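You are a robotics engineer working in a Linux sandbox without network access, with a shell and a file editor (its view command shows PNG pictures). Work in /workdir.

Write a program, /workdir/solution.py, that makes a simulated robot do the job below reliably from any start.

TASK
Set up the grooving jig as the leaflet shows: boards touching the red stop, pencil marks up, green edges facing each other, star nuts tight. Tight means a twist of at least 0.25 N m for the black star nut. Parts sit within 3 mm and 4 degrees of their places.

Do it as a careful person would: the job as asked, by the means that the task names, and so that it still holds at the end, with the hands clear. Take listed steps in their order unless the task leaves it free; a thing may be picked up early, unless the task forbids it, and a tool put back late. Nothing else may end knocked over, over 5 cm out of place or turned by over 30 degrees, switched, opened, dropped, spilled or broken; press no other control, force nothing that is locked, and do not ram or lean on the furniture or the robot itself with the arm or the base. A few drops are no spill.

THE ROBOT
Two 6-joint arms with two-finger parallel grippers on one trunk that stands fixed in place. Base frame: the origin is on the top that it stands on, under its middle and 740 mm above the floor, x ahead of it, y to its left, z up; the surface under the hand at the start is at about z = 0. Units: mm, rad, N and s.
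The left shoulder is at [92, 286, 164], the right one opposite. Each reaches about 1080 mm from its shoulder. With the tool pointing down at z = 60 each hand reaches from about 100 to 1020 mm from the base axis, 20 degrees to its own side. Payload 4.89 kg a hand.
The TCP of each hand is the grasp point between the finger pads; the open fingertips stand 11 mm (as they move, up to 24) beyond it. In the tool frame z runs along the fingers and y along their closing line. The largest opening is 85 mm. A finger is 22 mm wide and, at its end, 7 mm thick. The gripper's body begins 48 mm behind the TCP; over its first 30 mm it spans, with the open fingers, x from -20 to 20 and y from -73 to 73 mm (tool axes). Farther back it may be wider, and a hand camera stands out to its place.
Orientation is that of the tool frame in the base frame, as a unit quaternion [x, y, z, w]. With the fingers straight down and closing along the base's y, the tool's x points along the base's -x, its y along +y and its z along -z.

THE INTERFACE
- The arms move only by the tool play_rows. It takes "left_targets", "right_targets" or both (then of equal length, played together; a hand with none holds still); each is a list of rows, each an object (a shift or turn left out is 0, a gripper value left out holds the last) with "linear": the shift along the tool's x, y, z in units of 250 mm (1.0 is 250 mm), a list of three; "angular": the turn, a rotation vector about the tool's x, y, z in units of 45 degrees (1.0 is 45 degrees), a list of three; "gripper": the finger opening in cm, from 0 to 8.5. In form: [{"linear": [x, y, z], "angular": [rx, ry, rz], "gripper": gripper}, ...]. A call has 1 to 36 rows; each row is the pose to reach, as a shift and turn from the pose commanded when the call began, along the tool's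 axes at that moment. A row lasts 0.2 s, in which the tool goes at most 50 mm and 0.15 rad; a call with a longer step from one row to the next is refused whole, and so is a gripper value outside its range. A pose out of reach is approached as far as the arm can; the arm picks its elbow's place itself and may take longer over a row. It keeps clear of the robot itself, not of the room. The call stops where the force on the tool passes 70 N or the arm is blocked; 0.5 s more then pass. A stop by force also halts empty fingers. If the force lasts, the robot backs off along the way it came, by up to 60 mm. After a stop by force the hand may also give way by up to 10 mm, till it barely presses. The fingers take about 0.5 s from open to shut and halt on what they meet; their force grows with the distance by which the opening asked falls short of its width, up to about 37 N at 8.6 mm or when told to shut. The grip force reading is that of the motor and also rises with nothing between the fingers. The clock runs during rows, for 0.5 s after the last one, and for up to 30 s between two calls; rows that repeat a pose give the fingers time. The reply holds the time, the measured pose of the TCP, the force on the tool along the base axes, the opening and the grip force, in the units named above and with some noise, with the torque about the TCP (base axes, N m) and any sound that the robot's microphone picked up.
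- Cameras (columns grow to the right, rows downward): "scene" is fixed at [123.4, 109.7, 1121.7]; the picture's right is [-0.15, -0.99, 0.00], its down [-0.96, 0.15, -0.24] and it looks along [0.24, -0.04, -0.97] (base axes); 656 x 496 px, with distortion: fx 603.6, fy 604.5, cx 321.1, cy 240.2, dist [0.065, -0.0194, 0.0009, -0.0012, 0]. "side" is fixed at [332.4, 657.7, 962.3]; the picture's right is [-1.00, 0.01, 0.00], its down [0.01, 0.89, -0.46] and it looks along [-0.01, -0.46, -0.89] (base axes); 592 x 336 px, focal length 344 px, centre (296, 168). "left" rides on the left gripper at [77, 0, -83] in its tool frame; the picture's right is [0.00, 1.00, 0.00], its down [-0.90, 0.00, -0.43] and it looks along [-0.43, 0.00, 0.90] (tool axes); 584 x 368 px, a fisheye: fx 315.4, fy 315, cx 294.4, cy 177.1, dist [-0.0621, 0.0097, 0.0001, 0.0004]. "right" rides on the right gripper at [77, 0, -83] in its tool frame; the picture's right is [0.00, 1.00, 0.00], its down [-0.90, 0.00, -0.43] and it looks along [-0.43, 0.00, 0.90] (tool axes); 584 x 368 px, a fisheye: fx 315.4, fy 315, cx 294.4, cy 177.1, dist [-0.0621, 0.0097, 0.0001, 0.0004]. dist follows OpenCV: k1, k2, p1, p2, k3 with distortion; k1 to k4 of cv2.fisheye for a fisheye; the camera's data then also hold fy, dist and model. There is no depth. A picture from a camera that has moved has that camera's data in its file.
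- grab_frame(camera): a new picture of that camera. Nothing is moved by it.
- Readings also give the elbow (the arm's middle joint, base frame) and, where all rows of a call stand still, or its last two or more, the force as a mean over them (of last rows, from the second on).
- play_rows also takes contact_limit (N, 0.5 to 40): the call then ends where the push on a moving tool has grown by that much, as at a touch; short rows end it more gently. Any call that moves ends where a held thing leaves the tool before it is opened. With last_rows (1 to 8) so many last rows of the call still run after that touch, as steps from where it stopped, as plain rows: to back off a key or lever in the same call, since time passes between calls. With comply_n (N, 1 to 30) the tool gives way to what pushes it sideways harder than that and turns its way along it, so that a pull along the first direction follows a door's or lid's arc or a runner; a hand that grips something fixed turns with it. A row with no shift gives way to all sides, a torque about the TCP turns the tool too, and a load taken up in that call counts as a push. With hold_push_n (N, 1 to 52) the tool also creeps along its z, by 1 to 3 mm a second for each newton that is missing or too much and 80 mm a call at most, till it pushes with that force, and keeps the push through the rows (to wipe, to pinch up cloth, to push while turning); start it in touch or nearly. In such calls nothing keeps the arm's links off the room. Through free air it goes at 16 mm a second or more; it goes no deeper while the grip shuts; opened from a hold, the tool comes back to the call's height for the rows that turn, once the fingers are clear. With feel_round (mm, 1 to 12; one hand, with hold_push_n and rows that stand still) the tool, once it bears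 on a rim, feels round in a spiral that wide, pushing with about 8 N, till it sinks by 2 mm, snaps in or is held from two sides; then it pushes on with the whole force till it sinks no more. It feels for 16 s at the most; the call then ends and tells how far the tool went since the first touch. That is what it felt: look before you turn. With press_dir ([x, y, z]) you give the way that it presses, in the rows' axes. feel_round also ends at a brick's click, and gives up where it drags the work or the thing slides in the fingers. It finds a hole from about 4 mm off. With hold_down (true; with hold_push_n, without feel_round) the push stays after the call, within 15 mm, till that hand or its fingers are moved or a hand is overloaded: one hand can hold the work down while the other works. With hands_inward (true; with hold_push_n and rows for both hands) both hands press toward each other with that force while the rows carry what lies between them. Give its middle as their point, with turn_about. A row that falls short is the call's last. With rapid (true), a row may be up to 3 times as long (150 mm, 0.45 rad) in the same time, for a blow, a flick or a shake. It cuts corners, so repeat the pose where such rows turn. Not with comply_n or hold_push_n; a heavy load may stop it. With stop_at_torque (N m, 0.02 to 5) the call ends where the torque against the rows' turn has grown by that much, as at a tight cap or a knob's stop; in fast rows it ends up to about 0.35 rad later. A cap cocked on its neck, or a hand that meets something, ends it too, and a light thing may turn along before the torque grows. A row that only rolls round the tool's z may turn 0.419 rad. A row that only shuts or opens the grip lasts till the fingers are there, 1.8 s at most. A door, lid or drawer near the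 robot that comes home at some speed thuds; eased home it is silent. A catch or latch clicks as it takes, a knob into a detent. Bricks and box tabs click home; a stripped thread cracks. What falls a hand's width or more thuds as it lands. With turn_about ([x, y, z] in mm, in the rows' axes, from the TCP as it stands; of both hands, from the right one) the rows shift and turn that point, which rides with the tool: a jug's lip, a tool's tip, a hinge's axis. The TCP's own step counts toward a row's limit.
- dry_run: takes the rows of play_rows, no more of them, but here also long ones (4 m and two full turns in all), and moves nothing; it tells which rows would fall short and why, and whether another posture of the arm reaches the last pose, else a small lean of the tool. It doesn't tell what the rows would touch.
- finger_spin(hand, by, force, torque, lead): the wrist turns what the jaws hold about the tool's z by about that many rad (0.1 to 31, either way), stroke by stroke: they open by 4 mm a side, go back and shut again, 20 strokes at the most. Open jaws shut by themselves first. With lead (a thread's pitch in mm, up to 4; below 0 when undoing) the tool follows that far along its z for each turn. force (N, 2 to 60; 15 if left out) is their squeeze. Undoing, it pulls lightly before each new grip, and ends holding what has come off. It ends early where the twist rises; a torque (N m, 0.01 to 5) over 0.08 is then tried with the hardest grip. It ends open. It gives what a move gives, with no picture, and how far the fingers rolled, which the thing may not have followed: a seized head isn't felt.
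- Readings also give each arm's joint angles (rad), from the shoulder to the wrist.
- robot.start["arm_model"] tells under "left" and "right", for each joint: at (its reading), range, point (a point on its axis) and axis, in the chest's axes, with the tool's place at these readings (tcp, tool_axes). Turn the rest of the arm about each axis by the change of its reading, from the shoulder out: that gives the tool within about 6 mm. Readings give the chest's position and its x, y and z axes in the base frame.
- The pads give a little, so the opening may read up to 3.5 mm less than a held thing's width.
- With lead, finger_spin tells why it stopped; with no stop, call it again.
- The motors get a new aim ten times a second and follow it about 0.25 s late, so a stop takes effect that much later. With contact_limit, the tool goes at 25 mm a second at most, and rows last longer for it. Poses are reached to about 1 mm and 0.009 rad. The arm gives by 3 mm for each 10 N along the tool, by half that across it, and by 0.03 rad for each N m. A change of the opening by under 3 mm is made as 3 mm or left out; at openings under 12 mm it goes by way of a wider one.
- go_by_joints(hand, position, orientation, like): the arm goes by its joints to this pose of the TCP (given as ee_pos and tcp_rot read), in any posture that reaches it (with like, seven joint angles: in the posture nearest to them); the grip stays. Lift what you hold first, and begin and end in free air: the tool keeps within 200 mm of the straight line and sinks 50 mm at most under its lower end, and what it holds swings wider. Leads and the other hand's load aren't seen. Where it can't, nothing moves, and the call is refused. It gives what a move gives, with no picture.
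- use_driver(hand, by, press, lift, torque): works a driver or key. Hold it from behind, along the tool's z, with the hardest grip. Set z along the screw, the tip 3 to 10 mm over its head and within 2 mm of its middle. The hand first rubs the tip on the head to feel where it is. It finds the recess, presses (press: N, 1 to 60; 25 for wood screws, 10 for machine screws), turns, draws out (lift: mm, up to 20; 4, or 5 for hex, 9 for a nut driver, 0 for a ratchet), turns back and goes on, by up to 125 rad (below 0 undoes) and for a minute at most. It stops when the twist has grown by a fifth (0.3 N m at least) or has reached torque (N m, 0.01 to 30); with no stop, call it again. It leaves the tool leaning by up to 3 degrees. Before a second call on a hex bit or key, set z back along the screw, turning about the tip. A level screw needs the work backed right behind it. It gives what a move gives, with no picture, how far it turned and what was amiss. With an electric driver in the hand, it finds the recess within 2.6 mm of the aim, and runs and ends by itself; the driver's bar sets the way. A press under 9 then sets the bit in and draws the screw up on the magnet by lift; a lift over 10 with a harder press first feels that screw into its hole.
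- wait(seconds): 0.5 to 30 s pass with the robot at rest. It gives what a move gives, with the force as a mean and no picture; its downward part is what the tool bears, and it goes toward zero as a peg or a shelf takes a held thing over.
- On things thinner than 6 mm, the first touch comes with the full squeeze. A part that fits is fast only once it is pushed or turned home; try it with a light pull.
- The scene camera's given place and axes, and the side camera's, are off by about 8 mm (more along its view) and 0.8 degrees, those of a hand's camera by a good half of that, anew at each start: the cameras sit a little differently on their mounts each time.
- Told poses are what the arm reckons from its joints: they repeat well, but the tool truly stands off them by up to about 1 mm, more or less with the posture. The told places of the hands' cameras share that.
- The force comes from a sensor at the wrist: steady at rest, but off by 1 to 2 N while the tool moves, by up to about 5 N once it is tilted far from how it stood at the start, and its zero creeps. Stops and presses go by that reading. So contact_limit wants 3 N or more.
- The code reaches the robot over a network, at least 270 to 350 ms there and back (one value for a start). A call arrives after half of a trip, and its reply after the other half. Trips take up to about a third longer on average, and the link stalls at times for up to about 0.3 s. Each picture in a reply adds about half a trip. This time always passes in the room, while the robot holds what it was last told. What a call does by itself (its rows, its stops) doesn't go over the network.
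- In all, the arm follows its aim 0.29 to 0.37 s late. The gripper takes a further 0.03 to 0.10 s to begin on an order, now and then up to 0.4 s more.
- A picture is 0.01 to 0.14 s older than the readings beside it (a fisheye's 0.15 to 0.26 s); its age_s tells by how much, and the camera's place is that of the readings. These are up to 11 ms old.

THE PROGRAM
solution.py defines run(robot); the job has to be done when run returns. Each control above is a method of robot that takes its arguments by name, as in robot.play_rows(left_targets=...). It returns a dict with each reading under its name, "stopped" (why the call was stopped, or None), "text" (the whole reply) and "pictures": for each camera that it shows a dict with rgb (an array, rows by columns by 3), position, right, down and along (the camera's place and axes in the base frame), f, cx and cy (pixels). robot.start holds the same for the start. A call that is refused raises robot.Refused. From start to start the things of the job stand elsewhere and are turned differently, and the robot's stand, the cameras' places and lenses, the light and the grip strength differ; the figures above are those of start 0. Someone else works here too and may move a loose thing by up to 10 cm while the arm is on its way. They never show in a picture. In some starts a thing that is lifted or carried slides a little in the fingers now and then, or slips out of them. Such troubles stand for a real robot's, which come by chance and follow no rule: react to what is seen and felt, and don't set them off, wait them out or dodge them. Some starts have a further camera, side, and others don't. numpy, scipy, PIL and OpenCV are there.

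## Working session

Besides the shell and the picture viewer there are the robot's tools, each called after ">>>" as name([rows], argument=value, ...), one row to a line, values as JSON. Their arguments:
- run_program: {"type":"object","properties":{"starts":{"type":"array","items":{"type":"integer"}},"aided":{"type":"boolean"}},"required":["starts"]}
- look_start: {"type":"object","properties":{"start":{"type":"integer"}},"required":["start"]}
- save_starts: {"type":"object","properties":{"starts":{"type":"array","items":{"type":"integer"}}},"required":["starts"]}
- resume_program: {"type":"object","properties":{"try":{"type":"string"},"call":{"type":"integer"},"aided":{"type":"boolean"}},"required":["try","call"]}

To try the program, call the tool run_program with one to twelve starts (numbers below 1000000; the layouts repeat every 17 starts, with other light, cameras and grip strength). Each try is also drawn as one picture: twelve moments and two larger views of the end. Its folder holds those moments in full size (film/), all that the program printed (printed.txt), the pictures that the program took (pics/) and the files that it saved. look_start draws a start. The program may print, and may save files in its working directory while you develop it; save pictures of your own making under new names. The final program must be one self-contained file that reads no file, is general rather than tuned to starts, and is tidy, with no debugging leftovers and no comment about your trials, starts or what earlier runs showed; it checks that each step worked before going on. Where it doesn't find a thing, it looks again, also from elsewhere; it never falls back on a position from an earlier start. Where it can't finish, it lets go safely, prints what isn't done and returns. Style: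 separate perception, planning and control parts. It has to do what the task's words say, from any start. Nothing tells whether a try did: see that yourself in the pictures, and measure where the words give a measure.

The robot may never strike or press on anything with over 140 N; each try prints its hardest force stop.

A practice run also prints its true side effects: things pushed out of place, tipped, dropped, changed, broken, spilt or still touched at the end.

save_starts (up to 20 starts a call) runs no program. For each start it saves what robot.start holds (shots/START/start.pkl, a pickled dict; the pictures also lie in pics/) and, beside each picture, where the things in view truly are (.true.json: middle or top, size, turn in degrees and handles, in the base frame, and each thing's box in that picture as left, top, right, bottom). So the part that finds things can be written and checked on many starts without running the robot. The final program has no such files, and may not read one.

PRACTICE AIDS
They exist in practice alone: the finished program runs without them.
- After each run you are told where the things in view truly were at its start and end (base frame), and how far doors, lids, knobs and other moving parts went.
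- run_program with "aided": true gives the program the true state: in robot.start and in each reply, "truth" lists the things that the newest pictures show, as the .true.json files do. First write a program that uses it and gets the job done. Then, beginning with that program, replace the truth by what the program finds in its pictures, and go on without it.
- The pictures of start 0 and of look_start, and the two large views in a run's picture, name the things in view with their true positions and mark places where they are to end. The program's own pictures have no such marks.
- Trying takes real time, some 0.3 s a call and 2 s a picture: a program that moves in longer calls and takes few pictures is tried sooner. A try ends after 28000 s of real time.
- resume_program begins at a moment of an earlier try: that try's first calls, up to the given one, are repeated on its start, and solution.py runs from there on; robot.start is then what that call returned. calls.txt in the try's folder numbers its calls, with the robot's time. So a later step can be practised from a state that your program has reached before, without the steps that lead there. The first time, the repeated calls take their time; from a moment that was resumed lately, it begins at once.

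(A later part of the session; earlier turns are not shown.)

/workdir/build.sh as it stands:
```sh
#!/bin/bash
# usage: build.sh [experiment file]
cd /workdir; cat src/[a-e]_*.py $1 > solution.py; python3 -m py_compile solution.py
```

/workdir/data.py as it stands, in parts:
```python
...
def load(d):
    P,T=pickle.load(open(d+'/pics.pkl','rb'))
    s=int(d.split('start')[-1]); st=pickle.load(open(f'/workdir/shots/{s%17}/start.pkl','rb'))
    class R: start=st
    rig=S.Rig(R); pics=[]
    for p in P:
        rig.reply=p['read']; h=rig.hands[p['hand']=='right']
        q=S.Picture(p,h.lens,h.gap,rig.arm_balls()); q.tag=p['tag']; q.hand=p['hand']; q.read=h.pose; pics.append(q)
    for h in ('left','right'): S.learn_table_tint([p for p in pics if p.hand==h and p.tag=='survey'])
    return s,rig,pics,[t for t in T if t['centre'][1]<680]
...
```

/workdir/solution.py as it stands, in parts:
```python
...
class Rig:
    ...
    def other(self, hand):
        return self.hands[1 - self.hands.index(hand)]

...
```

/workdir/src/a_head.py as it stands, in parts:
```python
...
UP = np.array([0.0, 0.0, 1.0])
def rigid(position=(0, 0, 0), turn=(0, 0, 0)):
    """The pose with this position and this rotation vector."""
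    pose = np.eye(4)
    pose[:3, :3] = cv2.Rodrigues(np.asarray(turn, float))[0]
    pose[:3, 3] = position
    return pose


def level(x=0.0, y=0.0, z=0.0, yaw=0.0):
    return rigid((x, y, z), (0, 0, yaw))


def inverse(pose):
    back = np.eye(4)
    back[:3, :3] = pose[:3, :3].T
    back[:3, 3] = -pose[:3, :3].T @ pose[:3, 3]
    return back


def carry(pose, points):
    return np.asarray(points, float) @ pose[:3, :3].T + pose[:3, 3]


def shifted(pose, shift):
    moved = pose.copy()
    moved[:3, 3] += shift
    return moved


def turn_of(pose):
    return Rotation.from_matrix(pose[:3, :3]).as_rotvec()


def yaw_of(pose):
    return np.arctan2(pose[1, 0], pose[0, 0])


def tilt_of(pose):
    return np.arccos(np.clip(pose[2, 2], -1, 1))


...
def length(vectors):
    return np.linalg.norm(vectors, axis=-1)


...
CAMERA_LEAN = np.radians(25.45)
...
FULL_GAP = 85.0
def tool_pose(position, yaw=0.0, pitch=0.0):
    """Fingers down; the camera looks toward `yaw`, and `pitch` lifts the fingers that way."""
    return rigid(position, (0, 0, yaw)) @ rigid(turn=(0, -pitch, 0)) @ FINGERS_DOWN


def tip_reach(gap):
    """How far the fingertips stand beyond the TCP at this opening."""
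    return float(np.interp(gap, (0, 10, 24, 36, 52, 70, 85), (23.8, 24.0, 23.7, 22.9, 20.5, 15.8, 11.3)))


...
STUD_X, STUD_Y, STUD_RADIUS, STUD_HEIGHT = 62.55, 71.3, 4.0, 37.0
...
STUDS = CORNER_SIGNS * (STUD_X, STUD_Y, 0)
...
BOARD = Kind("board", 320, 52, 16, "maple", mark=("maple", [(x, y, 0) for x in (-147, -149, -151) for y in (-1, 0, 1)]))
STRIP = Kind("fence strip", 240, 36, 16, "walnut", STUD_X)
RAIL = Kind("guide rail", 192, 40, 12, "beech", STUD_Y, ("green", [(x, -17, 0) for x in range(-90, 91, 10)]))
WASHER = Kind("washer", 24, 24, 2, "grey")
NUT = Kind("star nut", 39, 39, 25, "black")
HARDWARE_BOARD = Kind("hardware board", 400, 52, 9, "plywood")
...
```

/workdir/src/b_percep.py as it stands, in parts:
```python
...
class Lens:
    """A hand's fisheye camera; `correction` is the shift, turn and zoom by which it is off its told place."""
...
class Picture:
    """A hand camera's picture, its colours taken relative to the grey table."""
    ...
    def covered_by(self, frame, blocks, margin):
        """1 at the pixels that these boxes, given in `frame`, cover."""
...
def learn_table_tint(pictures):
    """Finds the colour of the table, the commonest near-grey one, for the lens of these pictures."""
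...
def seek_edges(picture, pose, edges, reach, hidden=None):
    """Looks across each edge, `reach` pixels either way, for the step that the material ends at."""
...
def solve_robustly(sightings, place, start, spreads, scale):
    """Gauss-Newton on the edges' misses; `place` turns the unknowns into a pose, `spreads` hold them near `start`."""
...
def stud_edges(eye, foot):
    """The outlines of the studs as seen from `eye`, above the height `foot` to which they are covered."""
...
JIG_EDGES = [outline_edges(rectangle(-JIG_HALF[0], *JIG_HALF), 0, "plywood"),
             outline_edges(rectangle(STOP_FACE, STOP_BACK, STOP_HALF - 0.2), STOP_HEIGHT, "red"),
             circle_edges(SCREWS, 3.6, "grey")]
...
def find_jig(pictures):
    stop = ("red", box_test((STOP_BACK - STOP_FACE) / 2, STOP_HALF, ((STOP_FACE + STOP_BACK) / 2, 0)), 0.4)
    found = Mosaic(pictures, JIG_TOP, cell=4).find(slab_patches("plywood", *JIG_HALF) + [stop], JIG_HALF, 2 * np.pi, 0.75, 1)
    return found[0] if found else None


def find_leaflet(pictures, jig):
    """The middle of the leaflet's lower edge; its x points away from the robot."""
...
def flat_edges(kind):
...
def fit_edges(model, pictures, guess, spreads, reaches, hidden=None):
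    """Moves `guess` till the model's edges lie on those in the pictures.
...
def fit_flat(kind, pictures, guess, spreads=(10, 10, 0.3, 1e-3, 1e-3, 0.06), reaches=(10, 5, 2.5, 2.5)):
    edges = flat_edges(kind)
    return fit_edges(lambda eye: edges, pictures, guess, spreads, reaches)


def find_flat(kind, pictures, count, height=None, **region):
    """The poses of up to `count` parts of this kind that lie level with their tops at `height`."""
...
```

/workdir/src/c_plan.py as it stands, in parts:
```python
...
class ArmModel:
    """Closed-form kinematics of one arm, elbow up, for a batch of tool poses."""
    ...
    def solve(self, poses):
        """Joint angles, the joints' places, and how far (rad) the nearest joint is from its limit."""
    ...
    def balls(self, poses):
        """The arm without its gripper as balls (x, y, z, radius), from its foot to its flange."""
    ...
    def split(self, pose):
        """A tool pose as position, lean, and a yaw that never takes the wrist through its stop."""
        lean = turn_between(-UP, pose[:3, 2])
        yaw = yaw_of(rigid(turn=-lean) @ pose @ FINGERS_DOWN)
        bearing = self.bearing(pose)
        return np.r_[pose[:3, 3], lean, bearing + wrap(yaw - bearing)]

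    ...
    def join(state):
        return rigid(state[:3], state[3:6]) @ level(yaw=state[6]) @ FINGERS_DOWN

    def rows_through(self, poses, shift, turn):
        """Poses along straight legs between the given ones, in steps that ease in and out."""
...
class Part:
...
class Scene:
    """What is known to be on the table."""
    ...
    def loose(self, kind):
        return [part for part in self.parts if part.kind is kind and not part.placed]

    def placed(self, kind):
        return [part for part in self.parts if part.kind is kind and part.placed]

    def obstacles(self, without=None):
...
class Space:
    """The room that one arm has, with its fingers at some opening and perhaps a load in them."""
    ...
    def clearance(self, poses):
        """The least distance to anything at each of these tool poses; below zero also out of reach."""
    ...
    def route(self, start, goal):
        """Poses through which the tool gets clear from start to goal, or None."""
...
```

```bash
cd /workdir && cat >> src/c_plan.py <<'E'


PARKED = {"left": tool_pose((300, 720, 400), 0.8), "right": tool_pose((300, -720, 400), -0.8)}
OTHER_SIDE = {"left": "right", "right": "left"}
LIFT, GRIP_DEPTH, RELEASE = 72.0, 9.5, 4.5


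@dataclass
class Grip:
    """A way to hold a part: `hold` is the tool's pose in the part's frame."""
    side: str
    part: Part
    hold: np.ndarray
    width: float
    opening: float

    def tool_at(self, part_pose):
        return part_pose @ self.hold


def flat_holds(kind, plain):
    """Holds across a flat part, with the fingers' gap, handiest first; `plain` ones are upright and near its middle."""
    offsets = np.arange(0, 46 if plain else kind.length / 2 - 14, 15)
    leans = (0,) if plain else np.radians((0, 15, -15, 30, -30))
    options = [(sign * offset, lean) for offset in offsets for sign in (1, -1)[:2 if offset else 1] for lean in leans]
    for offset, lean in sorted(options, key=lambda option: abs(option[0]) + 120 * abs(option[1])):
        for yaw in (0, np.pi):
            tip = tool_pose((offset, 0, -GRIP_DEPTH + 8 * abs(np.sin(lean))), yaw, lean)
            yield tip @ rigid((0, 0, -tip_reach(kind.width))), kind.width


class Planner:
    """Chooses arms, grips and places to put things down; one arm works while the other is parked."""

    def __init__(self, scene, arms):
        self.scene, self.arms = scene, arms
        self.parked = {side: arm.balls(PARKED[side][None])[0] for side, arm in arms.items()}

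    def space(self, side, gap, without=None, load=(), other_arm=None):
        other_arm = self.parked[OTHER_SIDE[side]] if other_arm is None else other_arm
        return Space(self.arms[side], self.scene.obstacles(without), other_arm, gap, load)

    def sides_for(self, point):
        return sorted(self.arms, key=lambda side: abs(length((point - self.arms[side].base)[:2]) - 450))

    def reaches(self, side, pose, gaps, part=None):
        """Whether the tool can come down to this pose with its fingers at each of these openings."""
        column = np.array([shifted(pose, height * UP) for height in (0, 20, 45, LIFT)])
        return (self.arms[side].solve(column)[2].min() > 0.08
                and all(self.space(side, gap, part).clearance(column).min() > 1.2 for gap in gaps))

    def grips(self, part, holds):
        for hold, width in holds:
            for side in self.sides_for(part.pose[:3, 3]):
                if self.reaches(side, part.pose @ hold, [width + 6], part):
                    spare = next((spare for spare in (18, 12) if self.reaches(side, part.pose @ hold, [width + spare], part)), 6)
                    yield Grip(side, part, hold, width, width + spare)

    def sets_down(self, grip, place):
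        return self.reaches(grip.side, grip.tool_at(place), [grip.width + RELEASE], grip.part)

    def transfer(self, part, holds, places):
        """A grip that takes the part straight to one of the places, and that place."""
        for grip in self.grips(part, holds):
            for place in places:
                if self.sets_down(grip, place):
                    return grip, place
        return None
E
cat > src/d_control.py <<'E'


# ======================================================================================
# Control
# ======================================================================================

ROW_SHIFT, ROW_TURN, ROWS_PER_CALL = 45.0, 0.14, 36


class Setback(Exception):
    """Something did not go as planned."""


class Hand:
    """One arm with its gripper and camera. Moves are given as poses of the tool."""

    def __init__(self, rig, side):
        self.rig, self.side = rig, side
        self.lens = Lens(rig.robot.start["pictures"][side])
        self.arm = ArmModel(rig.robot.start["arm_model"][side], rig.robot.start["chest position"])
        self.grip = None

    def read(self, name):
        return self.rig.reply[f"{self.side}_{name}"]

    @property
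    def pose(self):
        return rigid(self.read("ee_pos"), Rotation.from_quat(self.read("tcp_rot")).as_rotvec())

    @property
    def gap(self):
        return self.read("finger_gap")

    @property
    def force(self):
        return np.array(self.read("force"))

    def play(self, poses, gap=None, **options):
        """Runs through the poses, one a row; tells why it stopped, or None."""
        for first in range(0, len(poses), ROWS_PER_CALL):
            start = inverse(poses[first - 1] if first else self.pose)
            rows = []
            for pose in poses[first:first + ROWS_PER_CALL]:
                step = start @ pose
                rows.append({"linear": (step[:3, 3] / 250).tolist(),
                             "angular": (turn_of(step) / (np.pi / 4)).tolist()})
                if gap is not None:
                    rows[-1]["gripper"] = float(np.clip(gap, 0, FULL_GAP)) / 10
            if self.rig.call("play_rows", **{f"{self.side}_targets": rows}, **options)["stopped"]:
                return self.rig.reply["stopped"]
        return None

    def move(self, *goals, gap=None, step=ROW_SHIFT):
        stopped = self.play(self.arm.rows_through([self.pose, *goals], step, ROW_TURN) + [goals[-1]], gap)
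        if stopped:
            raise Setback(stopped)

    def settle(self, goal):
        """Goes to a pose near by, as exactly as the arm can."""
        for _ in range(3):
            self.move(goal)
            miss = inverse(self.pose) @ goal
            if length(miss[:3, 3]) < 0.2 and length(turn_of(miss)) < 0.002:
                break

    def feel(self, goal, force=4.0, step=4.0):
        """Moves gently toward the goal; tells whether something stopped the tool."""
        return bool(self.play(self.arm.rows_through([self.pose, goal], step, ROW_TURN), contact_limit=force))

    def rise(self, height, gap=None):
        self.move(shifted(self.pose, height * UP), gap=gap, step=25)

    def set_gap(self, gap):
        self.play([self.pose] * 2, gap)

    def look(self):
        data = self.rig.call("grab_frame", camera=self.side)["pictures"][self.side]
        return Picture(data, self.lens, self.gap, self.rig.arm_balls())


class Rig:
    """The robot, its newest readings and its two hands."""

    def __init__(self, robot):
        self.robot, self.reply = robot, robot.start
        self.hands = {side: Hand(self, side) for side in PARKED}

    def call(self, name, **arguments):
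        reply = getattr(self.robot, name)(**arguments)
        self.reply = {**self.reply, **reply}
        return reply

    def arm_balls(self, sides=PARKED):
        return np.concatenate([self.hands[side].arm.balls(self.hands[side].pose[None])[0] for side in sides])
E
sed -i "s/h=rig.hands\[p\['hand'\]=='right'\]/h=rig.hands[p['hand']]/" data.py
cat > dbg.py <<'E'


# ---- debugging harness (not part of the solution)
import pickle as _pk, time as _tm, traceback as _tb
np.set_printoptions(precision=2,suppress=True,linewidth=220)
_LOG=[]; _PICS=[]; _G={}
def note(*a): _LOG.append(' '.join(str(x) for x in a))
def _fmt(v):
    if isinstance(v,np.ndarray) and v.shape==(4,4): return '<%s y%.2f t%.2f>'%(' '.join('%.2f'%x for x in v[:3,3]),np.degrees(yaw_of(v)),np.degrees(min(tilt_of(v),np.pi-tilt_of(v)) if _G.get('fold') else tilt_of(v)))
    if isinstance(v,(tuple,list)): return '('+', '.join(_fmt(x) for x in v[:6])+')'
    if isinstance(v,(float,np.floating)): return '%.2f'%v
    if isinstance(v,Kind): return v.name
    if isinstance(v,Part): return v.kind.name+_fmt(v.pose)
    if isinstance(v,Grip): return 'Grip(%s %s hold%s w%.0f o%.0f)'%(v.side,_fmt(v.part),_fmt(v.hold),v.width,v.opening)
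    if isinstance(v,Hand): return v.side
    if isinstance(v,Picture): return 'pic%s'%getattr(v,'n','')
    if isinstance(v,(str,int,bool,np.bool_,type(None))): return str(v)[:160]
    if isinstance(v,np.ndarray) and v.size<8: return str(v)
    return type(v).__name__
_call=Rig.call
def _c(self,name,**k):
    _G['n']=_G.get('n',0)+1
    try: r=_call(self,name,**k)
    except Exception as e: note('  #%d'%_G['n'],name,'REFUSED',e); raise
    if 'truth' in r and r['truth']:
        _G.setdefault('truth',[]).append((_G['n'],r['truth']))
    if name!='grab_frame':
        side=k.get('hand') or ('left' if 'left_targets' in k else 'right'); h=self.hands[side]; rows=k.get(side+'_targets',[])
        o={a:b for a,b in k.items() if not a.endswith('targets') and a!='hand'}
        note('  #%d t%.1f'%(_G['n'],self.reply['time_s']),name if name!='play_rows' else '',side[0],'%dr'%len(rows),o or '',_fmt(h.pose),'F',h.force,'T',np.array(h.read('ft_torque')),'gap',h.gap,h.read('grip_force'),('STOP '+r['stopped'][:150]) if r.get('stopped') else '')
        extra=[l for l in r.get('text','').split('\n') if l.strip() and not l.startswith(('left_','right_','time_s','chest','stopped'))]
        if extra and (o or 'sound' in ' '.join(extra)): note('      TEXT',' | '.join(extra)[:500])
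    return r
Rig.call=_c
_look=Hand.look
def _l(self):
    p=_look(self); p.n=len(_PICS); p.side=self.side; _PICS.append(p); note('  #%d look %s pic%d'%(_G['n'],self.side,p.n),_fmt(p.tool)); return p
Hand.look=_l
def trace(owner,*names):
    for name in names:
        get=(lambda n:owner.get(n)) if isinstance(owner,dict) else (lambda n:getattr(owner,n,None))
        if get(name) is None: continue
        def mk(f,name):
            def w(*a,**k):
                args=', '.join(_fmt(x) for x in a[(0 if isinstance(owner,dict) else 1):])
                if not isinstance(owner,dict): note('>',name,args)
                t=_tm.process_time()
                try: r=f(*a,**k)
                except Setback as e: note('! Setback in',name,e); raise
                if isinstance(owner,dict): note('  =',name,args,'->',_fmt(r),'%.1fs'%(_tm.process_time()-t))
                elif r is not None: note('<',name,_fmt(r))
                return r
            return w
        w=mk(get(name),name)
        if isinstance(owner,dict): owner[name]=w
        else: setattr(owner,name,w)
def dump(extra=None):
    open('log.txt','w').write('\n'.join(_LOG)+'\n')
    P=[dict(raw=p.raw.astype(np.uint8),told=p.told,gap=p.gap,balls=p.arm_balls,side=p.side) for p in _PICS]
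    L={p.side:dict(focal=p.lens.focal,centre=p.lens.centre,terms=p.lens.terms,correction=p.lens.correction,tint=p.lens.table_tint) for p in _PICS}
    _pk.dump((P,L,_G.get('truth'),extra),open('dump.pkl','wb'))
E
cat > src/e_job.py <<'E'


class Worker:
    """The robot's skills: going about, looking, taking, putting and pushing."""

    def __init__(self, robot):
        self.rig, self.scene = Rig(robot), Scene()
        self.hands = self.rig.hands
        self.planner = Planner(self.scene, {side: hand.arm for side, hand in self.hands.items()})

    # ------------------------------------------------------------------------ going about

    def way_to(self, hand, goal, gap=None):
        grip = hand.grip
        load = [(inverse(grip.hold), grip.part.kind.block)] if grip else ()
        space = self.planner.space(hand.side, max(hand.gap, gap or 0), grip and grip.part, load,
                                   self.rig.arm_balls([OTHER_SIDE[hand.side]]))
        return space.route(hand.pose, goal)

    def park(self, hand):
        if length((hand.pose - PARKED[hand.side])[:3, 3]) > 10:
            self.follow(hand, self.way_to(hand, PARKED[hand.side]), FULL_GAP)

    def travel(self, hand, goal, gap=None):
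        self.park(self.hands[OTHER_SIDE[hand.side]])
        self.follow(hand, self.way_to(hand, goal, gap), gap)

    @staticmethod
    def follow(hand, way, gap):
        if way is None:
            raise Setback("there is no free way for the arm")
        hand.move(*way, gap=gap)

    def view(self, hand, pose):
        self.travel(hand, pose, FULL_GAP)
        return hand.look()

    # ------------------------------------------------------------------------ looking

    def first_look(self):
        for hand in self.hands.values():
            hand.move(shifted(hand.pose, (-60, 0, 50)))
        for hand in self.hands.values():
            self.park(hand)
        pictures = []
        for hand, sign in ((self.hands["left"], 1), (self.hands["right"], -1)):
            own = [self.view(hand, tool_pose((x, sign * y, 370), 0, -CAMERA_LEAN)) for x, y in ((330, 470), (420, 150))]
            learn_table_tint(own)
            pictures += own
        jig = find_jig(pictures)
        self.scene.jig, self.scene.leaflet = jig, find_leaflet(pictures, jig)
        fits = [self.calibrate(self.hands[side]) for side in ("right", "left")]
        self.scene.jig = level(*np.mean([fit[:3, 3] for fit in fits], 0), yaw_of(fits[0]))
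        for kind, count in ((BOARD, 2), (STRIP, 2), (RAIL, 2), (HARDWARE_BOARD, 1)):
            self.scene.parts += [Part(kind, pose) for pose in find_flat(kind, pictures, count)]
        return pictures

    def calibrate(self, hand):
        views = [((30, 0, 230), 0, -CAMERA_LEAN), ((-30, 0, 140), 0, 0), ((0, -30, 165), 1, 0), ((0, 20, 95), 1, 0),
                 ((0, 30, 165), -1, 0), ((0, -20, 95), -1, 0)]
        centre = self.scene.jig[:3, 3] * (1, 1, 0)
        poses = [tool_pose(centre + offset, turn * np.pi / 2, pitch) for offset, turn, pitch in views]
        pictures = [self.view(hand, pose) for pose in poses if self.planner.space(hand.side, FULL_GAP).clearance([pose])[0] > 10]
        jig, share = calibrate(pictures, self.scene.jig)
        if share < 0.5:
            raise Setback("the jig does not show clearly")
        return jig

    def cover(self, picture, parts):
        return sum((picture.covered_by(part.pose, [part.kind.block], 3) for part in parts), np.zeros(picture.raw.shape[:2], np.uint8)) > 0

    def jig_in(self, picture, held=None):
        """The jig's pose as this picture shows it."""
        parts = [part for part in self.scene.parts if part.placed] + ([held] if held else [])
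        return fit_jig(picture, self.scene.jig, parts)

    # ------------------------------------------------------------------------ taking and putting

    def take(self, grip):
        hand, part = self.hands[grip.side], grip.part
        self.travel(hand, shifted(grip.tool_at(part.pose), LIFT * UP), grip.opening)
        pose, share, _ = fit_flat(part.kind, [hand.look()], part.pose, (3, 3, 0.5, 1e-3, 1e-3, 0.02), (8, 4, 2.5, 2.5))
        if share < 0.5:
            raise Setback(f"the {part.kind.name} is not where it was")
        part.pose = pose
        goal = grip.tool_at(pose)
        hand.settle(shifted(goal, 22 * UP))
        if hand.feel(goal):
            raise Setback("the fingers met something")
        hand.set_gap(grip.width - 10)
        if abs(hand.gap - grip.width) > 4:
            raise Setback(f"the fingers missed the {part.kind.name}")
        hand.grip = grip
        hand.rise(LIFT)
        return hand

    def measure_hold(self, hand):
        """Looks at the part in the fingers and at the jig; returns the jig's pose."""
        grip, picture = hand.grip, hand.look()
        pose, share, _ = fit_held(grip.part.kind, picture, picture.tool @ inverse(grip.hold))
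        if share < 0.4:
            raise Setback(f"the {grip.part.kind.name} has slipped")
        grip.part.pose, grip.hold = pose, inverse(pose) @ picture.tool
        return self.jig_in(picture, grip.part)

    def line_up(self, hand, slot, height, tolerance):
        """Holds the part `height` above its slot in the jig; returns the tool's pose with the part in the slot."""
        grip = hand.grip
        ends = [(sign * max(grip.part.kind.hole_offset, 30), 0, 0) for sign in (-1, 1)]
        self.travel(hand, shifted(grip.tool_at(self.scene.jig @ slot), (height + 14) * UP))
        for _ in range(4):
            place = self.measure_hold(hand) @ slot
            miss = carry(grip.part.pose, ends) - carry(shifted(place, height * UP), ends)
            if length(miss[:, :2]).max() < tolerance and abs(miss[:, 2]).max() < 1.5:
                break
            hand.settle(shifted(grip.tool_at(place), height * UP))
        return grip.tool_at(place)

    def let_go(self, hand):
        hand.set_gap(hand.grip.width + RELEASE)
        hand.grip = None

    def lay_board(self, part, sign):
        slot = level(-8, sign * 32.5, BOARD.thickness)
        grip, _ = self.planner.transfer(part, flat_holds(BOARD, True), [self.scene.jig @ slot])
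        hand = self.take(grip)
        goal = self.line_up(hand, slot, 40, 1.0)
        hand.move(shifted(goal, 18 * UP))
        hand.feel(shifted(goal, -2 * UP))
        self.let_go(hand)
        part.pose, part.placed = self.scene.jig @ slot, True
        hand.rise(LIFT)

    def push(self, start, travel, gap, force):
        """Sets the fingertips down at `start`, in the jig's frame, and pushes; tells how far they got."""
        start = self.scene.jig @ start
        poses = [start @ tool_pose((0, 0, tip_reach(gap)), yaw) for yaw in (0, np.pi)]
        sides = sorted(self.hands, key=lambda side: self.hands[side].pose[2, 3])
        hand, pose = next((self.hands[side], pose) for side in sides for pose in poses if self.planner.reaches(side, pose, [gap]))
        self.travel(hand, shifted(pose, 50 * UP), gap)
        pose = self.jig_in(hand.look()) @ inverse(self.scene.jig) @ pose
        hand.move(shifted(pose, 18 * UP))
        if hand.feel(pose):
            raise Setback("the fingers met something")
        hand.feel(shifted(pose, travel * start[:3, 0]), force, 2)
        got = (hand.pose - pose)[:3, 3] @ start[:3, 0]
        hand.move(shifted(hand.pose, -4 * start[:3, 0]), shifted(hand.pose, 50 * UP - 4 * start[:3, 0]))
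        return got

    def inspect(self):
        jig = self.scene.jig
        sides = sorted(self.hands, key=lambda side: self.hands[side].pose[2, 3])
        picture = self.view(self.hands[sides[0]], tool_pose(jig[:3, 3] * (1, 1, 0) + (30, 0, 190), 0, -CAMERA_LEAN))
        seen = self.jig_in(picture)
        for part in self.scene.parts:
            if part.placed and part.kind in (BOARD, STRIP, RAIL):
                above = [other for other in self.scene.parts if other.placed and other.pose[2, 3] > part.pose[2, 3] + 5]
                edges = flat_edges(part.kind)
                pose, share, _ = fit_edges(lambda eye: edges, [picture], seen @ inverse(jig) @ part.pose, (3, 3, 1, 0.003, 0.01, 0.01), (5, 2.5, 2.5), lambda p: self.cover(p, above))
                part.pose = jig @ inverse(seen) @ pose
                note('INSPECT', part.kind.name, _fmt(inverse(jig) @ part.pose), share)

    def fit_on_studs(self, part, slots, held_above):
        grip, place = self.planner.transfer(part, flat_holds(part.kind, True), [shifted(self.scene.jig @ slot, held_above * UP) for slot in slots])
        slot = shifted(inverse(self.scene.jig) @ place, -held_above * UP)
        hand = self.take(grip)
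        height = STUD_HEIGHT + 3 - (slot[2, 3] - part.kind.thickness)
        goal = self.line_up(hand, slot, height, 0.25)
        hand.feel(shifted(goal, (height - 8) * UP), 4, 2)
        hand.feel(shifted(goal, (held_above - 1) * UP), 4)
        if hand.pose[2, 3] > goal[2, 3] + held_above + 2:
            hand.play([hand.pose] * 3, hold_push_n=10, feel_round=3)
            hand.feel(shifted(hand.pose, (goal[2, 3] + held_above - 1 - hand.pose[2, 3]) * UP), 4)
        self.let_go(hand)
        part.pose, part.placed = self.scene.jig @ slot, True
        hand.rise(LIFT)
E
cat >> src/b_percep.py <<'E'


def fit_held(kind, picture, guess):
    return fit_flat(kind, [picture], guess, (6, 1.5, 2.5, 0.01, 0.06, 0.012), (12, 6, 3, 2.5))


def cover_of(picture, parts, margin=3):
    """True at the pixels that these parts hide."""
    masks = [picture.covered_by(part.pose, [part.kind.block], margin) for part in parts]
    return np.any(masks, 0) if masks else np.zeros(picture.raw.shape[:2], bool)


def fit_jig(picture, guess, parts):
    """The jig's pose in one picture, with these parts in or over it."""
    stack = [part.pose[2, 3] - guess[2, 3] for part in parts if part.placed and part.kind.hole_offset]
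    foot = max(stack, default=0)
    hidden = cover_of(picture, parts)
    over_studs = cover_of(picture, [part for part in parts if not part.placed or part.kind is NUT])
    pose, values = guess, np.zeros(6)
    for reach in (5, 2.5, 2.5):
        sightings = [seek_edges(picture, pose, edges, reach, hidden) for edges in JIG_EDGES]
        sightings.append(seek_edges(picture, pose, stud_edges(carry(inverse(pose), picture.eye), foot), reach, over_studs))
        values, _ = solve_robustly(sightings, lambda v: guess @ rigid(v[:3], v[3:]), (values, np.zeros(6)),
                                   np.array((1, 1, 0.5, 0.001, 0.001, 0.004)), max(reach / 4, 0.5))
        pose = guess @ rigid(values[:3], values[3:])
    return pose
E
cat > exp2.py <<'E'
trace(globals(),'find_jig','find_leaflet','calibrate','find_flat','fit_held','fit_jig')
trace(Worker,'take','line_up','lay_board','push','inspect','fit_on_studs')
def run(robot):
    w=Worker(robot); sc=w.scene
    try:
        w.first_look()
        truth={(t['name'],tuple(t['centre'])):t for n,T in _G['truth'] for t in T if t['centre'][1]<680}
        for t in truth.values():
            for n,k in (('star nut',NUT),('wide washer',WASHER)):
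                if n in t['name'] and not any(p.kind is k and length(p.pose[:2,3]-t['centre'][:2])<5 for p in sc.parts):
                    sc.parts.append(Part(k,level(*t['centre'][:2],t['centre'][2]+k.thickness/2,np.radians(t['yaw'])))); sc.parts[-1].tilt=t['tilt']
        for p,s in zip(sc.loose(BOARD),(1,-1)): w.lay_board(p,s)
        w.inspect()
        for p,s in zip(sc.placed(BOARD),(1,-1)):
            w.push(level(0,s*75,4,-s*np.pi/2),12,66,8); p.pose=sc.jig@level(-8,s*26,16)
        for p,s in zip(sc.placed(BOARD),(1,-1)):
            w.push(level(-186,s*26,4,0),19,0,7); p.pose=sc.jig@level(0.5,s*26,16)
        w.inspect()
        for p,s in zip(sc.loose(STRIP),(1,-1)): w.fit_on_studs(p,[level(0,s*STUD_Y,16,y) for y in(0,np.pi)],GRIP_DEPTH+2)
        w.inspect()
        for p,s in zip(sc.loose(RAIL),(1,-1)): w.fit_on_studs(p,[level(s*STUD_X,0,28,-s*np.pi/2)],0)
        w.inspect()
        # washers
        for p,stud in zip(sc.loose(WASHER),STUDS):
            hb=sc.loose(HARDWARE_BOARD)[0].pose
            p.pose=level(*p.pose[:3,3],yaw_of(hb)+np.pi/2)
            holds=[(tool_pose((0,0,tip_reach(24)-4.5),y),24) for y in(0,np.pi)]
            grip,place=w.planner.transfer(p,holds,[sc.jig@level(*stud[:2],35,y) for y in(-np.pi/2,0,np.pi/2,np.pi)])
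            h=w.hands[grip.side]; G=grip.tool_at(p.pose)
            w.travel(h,shifted(G,LIFT*UP),grip.opening); h.look(); h.settle(shifted(G,20*UP)); h.look(); h.feel(G); h.set_gap(14); h.grip=grip; h.rise(60); h.look()
            G=grip.tool_at(place); w.travel(h,shifted(G,25*UP)); G=w.jig_in(h.look())@inverse(sc.jig)@G
            h.settle(shifted(G,7*UP)); h.look()
            if h.feel(shifted(G,-1.5*UP),4,2): h.play([h.pose]*3,hold_push_n=8,feel_round=3)
            h.look(); w.let_go(h); h.rise(40); h.look(); p.pose=shifted(place,-5*UP); p.placed=True
        for p,stud in zip([p for p in sc.loose(NUT) if p.tilt==0],STUDS):
            holds=[(tool_pose((0,0,tip_reach(38)-13),y),39) for y in np.arange(12)*np.pi/6]
            r=w.planner.transfer(p,holds,[sc.jig@level(*stud[:2],55,y) for y in(-np.pi/2,0,np.pi/2,np.pi)])
            if not r: continue
            grip,place=r
            h=w.hands[grip.side]; G=grip.tool_at(p.pose)
            w.travel(h,shifted(G,LIFT*UP),grip.opening); h.look(); h.settle(shifted(G,20*UP)); h.look(); h.feel(G); h.set_gap(24); h.grip=grip; h.rise(80); h.look()
            G=grip.tool_at(place); w.travel(h,shifted(G,30*UP)); G=w.jig_in(h.look())@inverse(sc.jig)@G
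            h.settle(shifted(G,11*UP)); h.look()
            h.feel(shifted(G,-1*UP),4,2); h.look()
            for k in range(3):
                r=w.rig.call('finger_spin',hand=h.side,by=31,force=15,torque=0.4,lead=1.25); note('SPIN',r['text']); h.look()
                if h.pose[2,3]<G[2,3]+1.5: break
            h.grip=None; h.rise(40,60); h.look(); p.pose=place; p.placed=True
        w.inspect()
    except Exception: note(_tb.format_exc()); print(_tb.format_exc()[-600:])
    finally: dump()
E
./build.sh "dbg.py exp2.py" && echo ok
```

```text
ok
```

>>> run_program(starts=[4,5,2,11], aided=true)

```text
start 4: the program ran to its end; ended at 1353 s after 424 calls; force stops 0; side effects: none; picture: runs/007_start4/film.png
truly, at the start (base frame, mm): penciled maple board middle [262.0, 113.0, 8.0], turned 9.0 degrees; walnut fence strip middle [379.0, 354.0, 8.0], turned 1.0 degrees; green-edged guide rail middle [309.0, -453.0, 6.0], turned -74.0 degrees; penciled maple board middle [329.0, 218.0, 8.0], turned -4.0 degrees; walnut fence strip middle [352.0, -359.0, 8.0], turned -8.0 degrees; green-edged guide rail middle [308.0, -576.0, 6.0], turned 109.0 degrees; wide washer middle [524.0, -84.0, 18.0], turned -90.0 degrees; wide washer middle [524.0, -128.0, 18.0], turned -90.0 degrees; wide washer middle [525.0, -172.0, 18.0], turned -90.0 degrees; wide washer middle [525.0, -216.0, 18.0], turned -90.0 degrees; black star nut middle [542.0, 90.0, 13.0], turned -6.0 degrees; black star nut middle [527.0, -276.0, 22.0], turned -8.0 degrees; black star nut middle [468.0, 95.0, 13.0], turned -108.0 degrees; black star nut middle [526.0, -411.0, 13.0], turned -15.0 degrees; grooving jig leaflet middle [681.0, -100.0, 133.0], turned -90.0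 degrees; hardware board middle [525.0, -150.0, 9.0], turned -90.0 degrees
truly, at the end (base frame, mm): penciled maple board middle [356.0, -120.0, 26.0], turned -90.0 degrees; walnut fence strip middle [258.0, -120.0, 26.0], turned 90.0 degrees; green-edged guide rail middle [329.0, -183.0, 40.0], turned -90.0 degrees; penciled maple board middle [304.0, -120.0, 26.0], turned -90.0 degrees; walnut fence strip middle [401.0, -120.0, 26.0], turned 90.0 degrees; green-edged guide rail middle [331.0, -57.0, 40.0], turned 90.0 degrees; wide washer middle [258.0, -57.0, 47.0], turned -90.0 degrees; wide washer middle [401.0, -57.0, 47.0], turned -90.0 degrees; wide washer middle [259.0, -183.0, 47.0], turned -89.0 degrees; wide washer middle [401.0, -182.0, 47.0], turned -90.0 degrees; black star nut middle [259.0, -58.0, 60.0], turned -164.0 degrees; black star nut middle [401.0, -58.0, 60.0], turned -151.0 degrees; black star nut middle [259.0, -183.0, 60.0], turned -160.0 degrees; black star nut middle [401.0, -183.0, 60.0], turned -165.0 degrees; hardware board middle [525.0, -150.0, 9.0], turned -90.0 degrees; grooving jig leaflet middle [681.0, -100.0, 133.0], turned -90.0 degrees

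start 5: the program ran to its end; ended at 243 s after 107 calls; force stops 0; side effects: none; picture: runs/007_start5/film.png
truly, at the start (base frame, mm): penciled maple board middle [280.0, 132.0, 8.0], turned -5.0 degrees; walnut fence strip middle [416.0, 362.0, 8.0], turned 0.0 degrees; green-edged guide rail middle [351.0, -429.0, 6.0], turned 92.0 degrees; penciled maple board middle [400.0, 216.0, 8.0], turned 0.0 degrees; walnut fence strip middle [335.0, -356.0, 8.0], turned 1.0 degrees; green-edged guide rail middle [340.0, -493.0, 6.0], turned 90.0 degrees; wide washer middle [495.0, -54.0, 18.0], turned -90.0 degrees; wide washer middle [495.0, -98.0, 18.0], turned -90.0 degrees; wide washer middle [495.0, -142.0, 18.0], turned -90.0 degrees; wide washer middle [495.0, -186.0, 18.0], turned -90.0 degrees; black star nut middle [510.0, 58.0, 22.0], turned 1.0 degrees; black star nut middle [542.0, -105.0, 13.0], turned 171.0 degrees; black star nut middle [519.0, -421.0, 13.0], turned 63.0 degrees; black star nut middle [202.0, -440.0, 13.0], turned 89.0 degrees; grooving jig leaflet middle [679.0, -120.0, 133.0], turned -90.0 degrees; hardware board middle [495.0, -120.0, 9.0], turned -90.0 degrees
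truly, at the end (base frame, mm): penciled maple board middle [356.0, -120.0, 26.0], turned -90.0 degrees; walnut fence strip middle [416.0, 362.0, 8.0], turned 0.0 degrees; green-edged guide rail middle [351.0, -429.0, 6.0], turned 92.0 degrees; penciled maple board middle [304.0, -120.0, 26.0], turned -90.0 degrees; walnut fence strip middle [279.0, -332.0, 8.0], turned 0.0 degrees; green-edged guide rail middle [340.0, -493.0, 6.0], turned 90.0 degrees; wide washer middle [495.0, -54.0, 18.0], turned -90.0 degrees; wide washer middle [495.0, -98.0, 18.0], turned -90.0 degrees; wide washer middle [495.0, -142.0, 18.0], turned -90.0 degrees; wide washer middle [495.0, -186.0, 18.0], turned -90.0 degrees; black star nut middle [510.0, 58.0, 22.0], turned 1.0 degrees; black star nut middle [542.0, -105.0, 13.0], turned 171.0 degrees; black star nut middle [519.0, -421.0, 13.0], turned 63.0 degrees; black star nut middle [202.0, -440.0, 13.0], turned 89.0 degrees; hardware board middle [495.0, -120.0, 9.0], turned -90.0 degrees; pointed walnut brace middle [387.0, 727.0, 15.0], turned 0.0 degrees
P),(1,-1)): w.fit_on_studs(p,[level(0,s*STUD_Y,16,y) for y in(0,np.pi)],GRIP_DEPTH+2)
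                                            ~~~~~~~~~~~~~~^^^^^^^^^^^^^^^^^^^^^^^^^^^^^^^^^^^^^^^^^^^^^^^^^^^^^^^^^^^
  File "solution.py", line 1268, in w
    try: r=f(*a,**k)
           ~^^^^^^^^
  File "solution.py", line 1210, in fit_on_studs
    hand = self.take(grip)
  File "solution.py", line 1268, in w
    try: r=f(*a,**k)
           ~^^^^^^^^
  File "solution.py", line 1128, in take
    raise Setback(f"the {part.kind.name} is not where it was")
<run_path>.Setback: the fence strip is not where it was

start 2: the program ran to its end; ended at 428 s after 220 calls; force stops 0; side effects: none; picture: runs/007_start2/film.png
truly, at the start (base frame, mm): penciled maple board middle [375.0, 235.0, 8.0], turned 0.0 degrees; walnut fence strip middle [292.0, 477.0, 8.0], turned 42.0 degrees; green-edged guide rail middle [366.0, -343.0, 6.0], turned 99.0 degrees; penciled maple board middle [455.0, 321.0, 8.0], turned -7.0 degrees; walnut fence strip middle [330.0, -258.0, 8.0], turned 1.0 degrees; green-edged guide rail middle [327.0, -486.0, 6.0], turned -125.0 degrees; wide washer middle [495.0, 46.0, 18.0], turned -90.0 degrees; wide washer middle [495.0, 2.0, 18.0], turned -90.0 degrees; wide washer middle [495.0, -42.0, 18.0], turned -90.0 degrees; wide washer middle [495.0, -86.0, 18.0], turned -90.0 degrees; black star nut middle [507.0, 172.0, 22.0], turned 169.0 degrees; black star nut middle [495.0, 94.0, 22.0], turned -90.0 degrees; black star nut middle [561.0, -284.0, 13.0], turned 69.0 degrees; black star nut middle [453.0, -192.0, 15.0], turned 169.0 degrees; grooving jig leaflet middle [671.0, 12.0, 133.0], turned -92.0 degrees; hardware board middle [495.0, -20.0, 9.0], turned -90.0 degrees
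truly, at the end (base frame, mm): penciled maple board middle [304.0, -20.0, 26.0], turned -90.0 degrees; walnut fence strip middle [402.0, -20.0, 26.0], turned 90.0 degrees; green-edged guide rail middle [330.0, 43.0, 40.0], turned 90.0 degrees; penciled maple board middle [356.0, -20.0, 26.0], turned -90.0 degrees; walnut fence strip middle [259.0, -20.0, 26.0], turned 90.0 degrees; green-edged guide rail middle [331.0, -82.0, 40.0], turned -90.0 degrees; wide washer middle [495.0, 46.0, 18.0], turned -90.0 degrees; wide washer middle [495.0, 2.0, 18.0], turned -90.0 degrees; wide washer middle [495.0, -42.0, 18.0], turned -90.0 degrees; wide washer middle [495.0, -86.0, 18.0], turned -90.0 degrees; black star nut middle [507.0, 172.0, 22.0], turned 169.0 degrees; black star nut middle [495.0, 94.0, 22.0], turned -90.0 degrees; black star nut middle [561.0, -284.0, 13.0], turned 69.0 degrees; black star nut middle [453.0, -192.0, 15.0], turned 169.0 degrees; hardware board middle [495.0, -20.0, 9.0], turned -90.0 degrees; grooving jig leaflet middle [671.0, 12.0, 133.0], turned -92.0 degrees
Traceback (most recent call last):
  File "solution.py", line 1309, in run
    grip,place=w.planner.transfer(p,holds,[sc.jig@level(*stud[:2],35,y) for y in(-np.pi/2,0,np.pi/2,np.pi)])
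    ^^^^^^^^^^
TypeError: cannot unpack non-iterable NoneType object

start 11: the program ran to its end; ended at 107 s after 49 calls; force stops 0; side effects: groove side2 is still touched; picture: runs/007_start11/film.png
truly, at the start (base frame, mm): penciled maple board middle [406.0, 347.0, 8.0], turned 0.0 degrees; walnut fence strip middle [198.0, 596.0, 8.0], turned -4.0 degrees; green-edged guide rail middle [353.0, -226.0, 6.0], turned 84.0 degrees; penciled maple board middle [314.0, 433.0, 8.0], turned 6.0 degrees; walnut fence strip middle [296.0, -150.0, 8.0], turned 2.0 degrees; green-edged guide rail middle [313.0, -337.0, 6.0], turned -89.0 degrees; wide washer middle [508.0, 156.0, 18.0], turned -92.0 degrees; wide washer middle [507.0, 112.0, 18.0], turned -92.0 degrees; wide washer middle [505.0, 68.0, 18.0], turned -92.0 degrees; wide washer middle [503.0, 24.0, 18.0], turned -92.0 degrees; black star nut middle [513.0, 268.0, 22.0], turned -92.0 degrees; black star nut middle [510.0, 204.0, 22.0], turned -92.0 degrees; black star nut middle [501.0, -23.0, 22.0], turned -92.0 degrees; black star nut middle [508.0, -167.0, 13.0], turned -10.0 degrees; grooving jig leaflet middle [663.0, -54.0, 133.0], turned -91.0 degrees; hardware board middle [506.0, 90.0, 9.0], turned -92.0 degrees
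truly, at the end (base frame, mm): penciled maple board middle [406.0, 347.0, 8.0], turned 0.0 degrees; walnut fence strip middle [198.0, 596.0, 8.0], turned -4.0 degrees; green-edged guide rail middle [353.0, -226.0, 6.0], turned 84.0 degrees; penciled maple board middle [296.0, 70.0, 78.0], turned -90.0 degrees; walnut fence strip middle [296.0, -150.0, 8.0], turned 2.0 degrees; green-edged guide rail middle [313.0, -337.0, 6.0], turned -89.0 degrees; wide washer middle [508.0, 156.0, 18.0], turned -92.0 degrees; wide washer middle [507.0, 112.0, 18.0], turned -92.0 degrees; wide washer middle [505.0, 68.0, 18.0], turned -92.0 degrees; wide washer middle [503.0, 24.0, 18.0], turned -92.0 degrees; black star nut middle [513.0, 268.0, 22.0], turned -92.0 degrees; black star nut middle [510.0, 204.0, 22.0], turned -92.0 degrees; black star nut middle [501.0, -23.0, 22.0], turned -92.0 degrees; black star nut middle [508.0, -167.0, 13.0], turned -10.0 degrees; hardware board middle [506.0, 90.0, 9.0], turned -92.0 degrees; grooving jig leaflet middle [663.0, -54.0, 133.0], turned -91.0 degrees
ay_board(p,s)
                                            ~~~~~~~~~~~^^^^^
  File "solution.py", line 1268, in w
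    try: r=f(*a,**k)
           ~^^^^^^^^
  File "solution.py", line 1171, in lay_board
    goal = self.line_up(hand, slot, 40, 1.0)
  File "solution.py", line 1268, in w
    try: r=f(*a,**k)
           ~^^^^^^^^
  File "solution.py", line 1156, in line_up
    place = self.measure_hold(hand) @ slot
            ~~~~~~~~~~~~~~~~~^^^^^^
  File "solution.py", line 1146, in measure_hold
    raise Setback(f"the {grip.part.kind.name} has slipped")
<run_path>.Setback: the board has slipped
```

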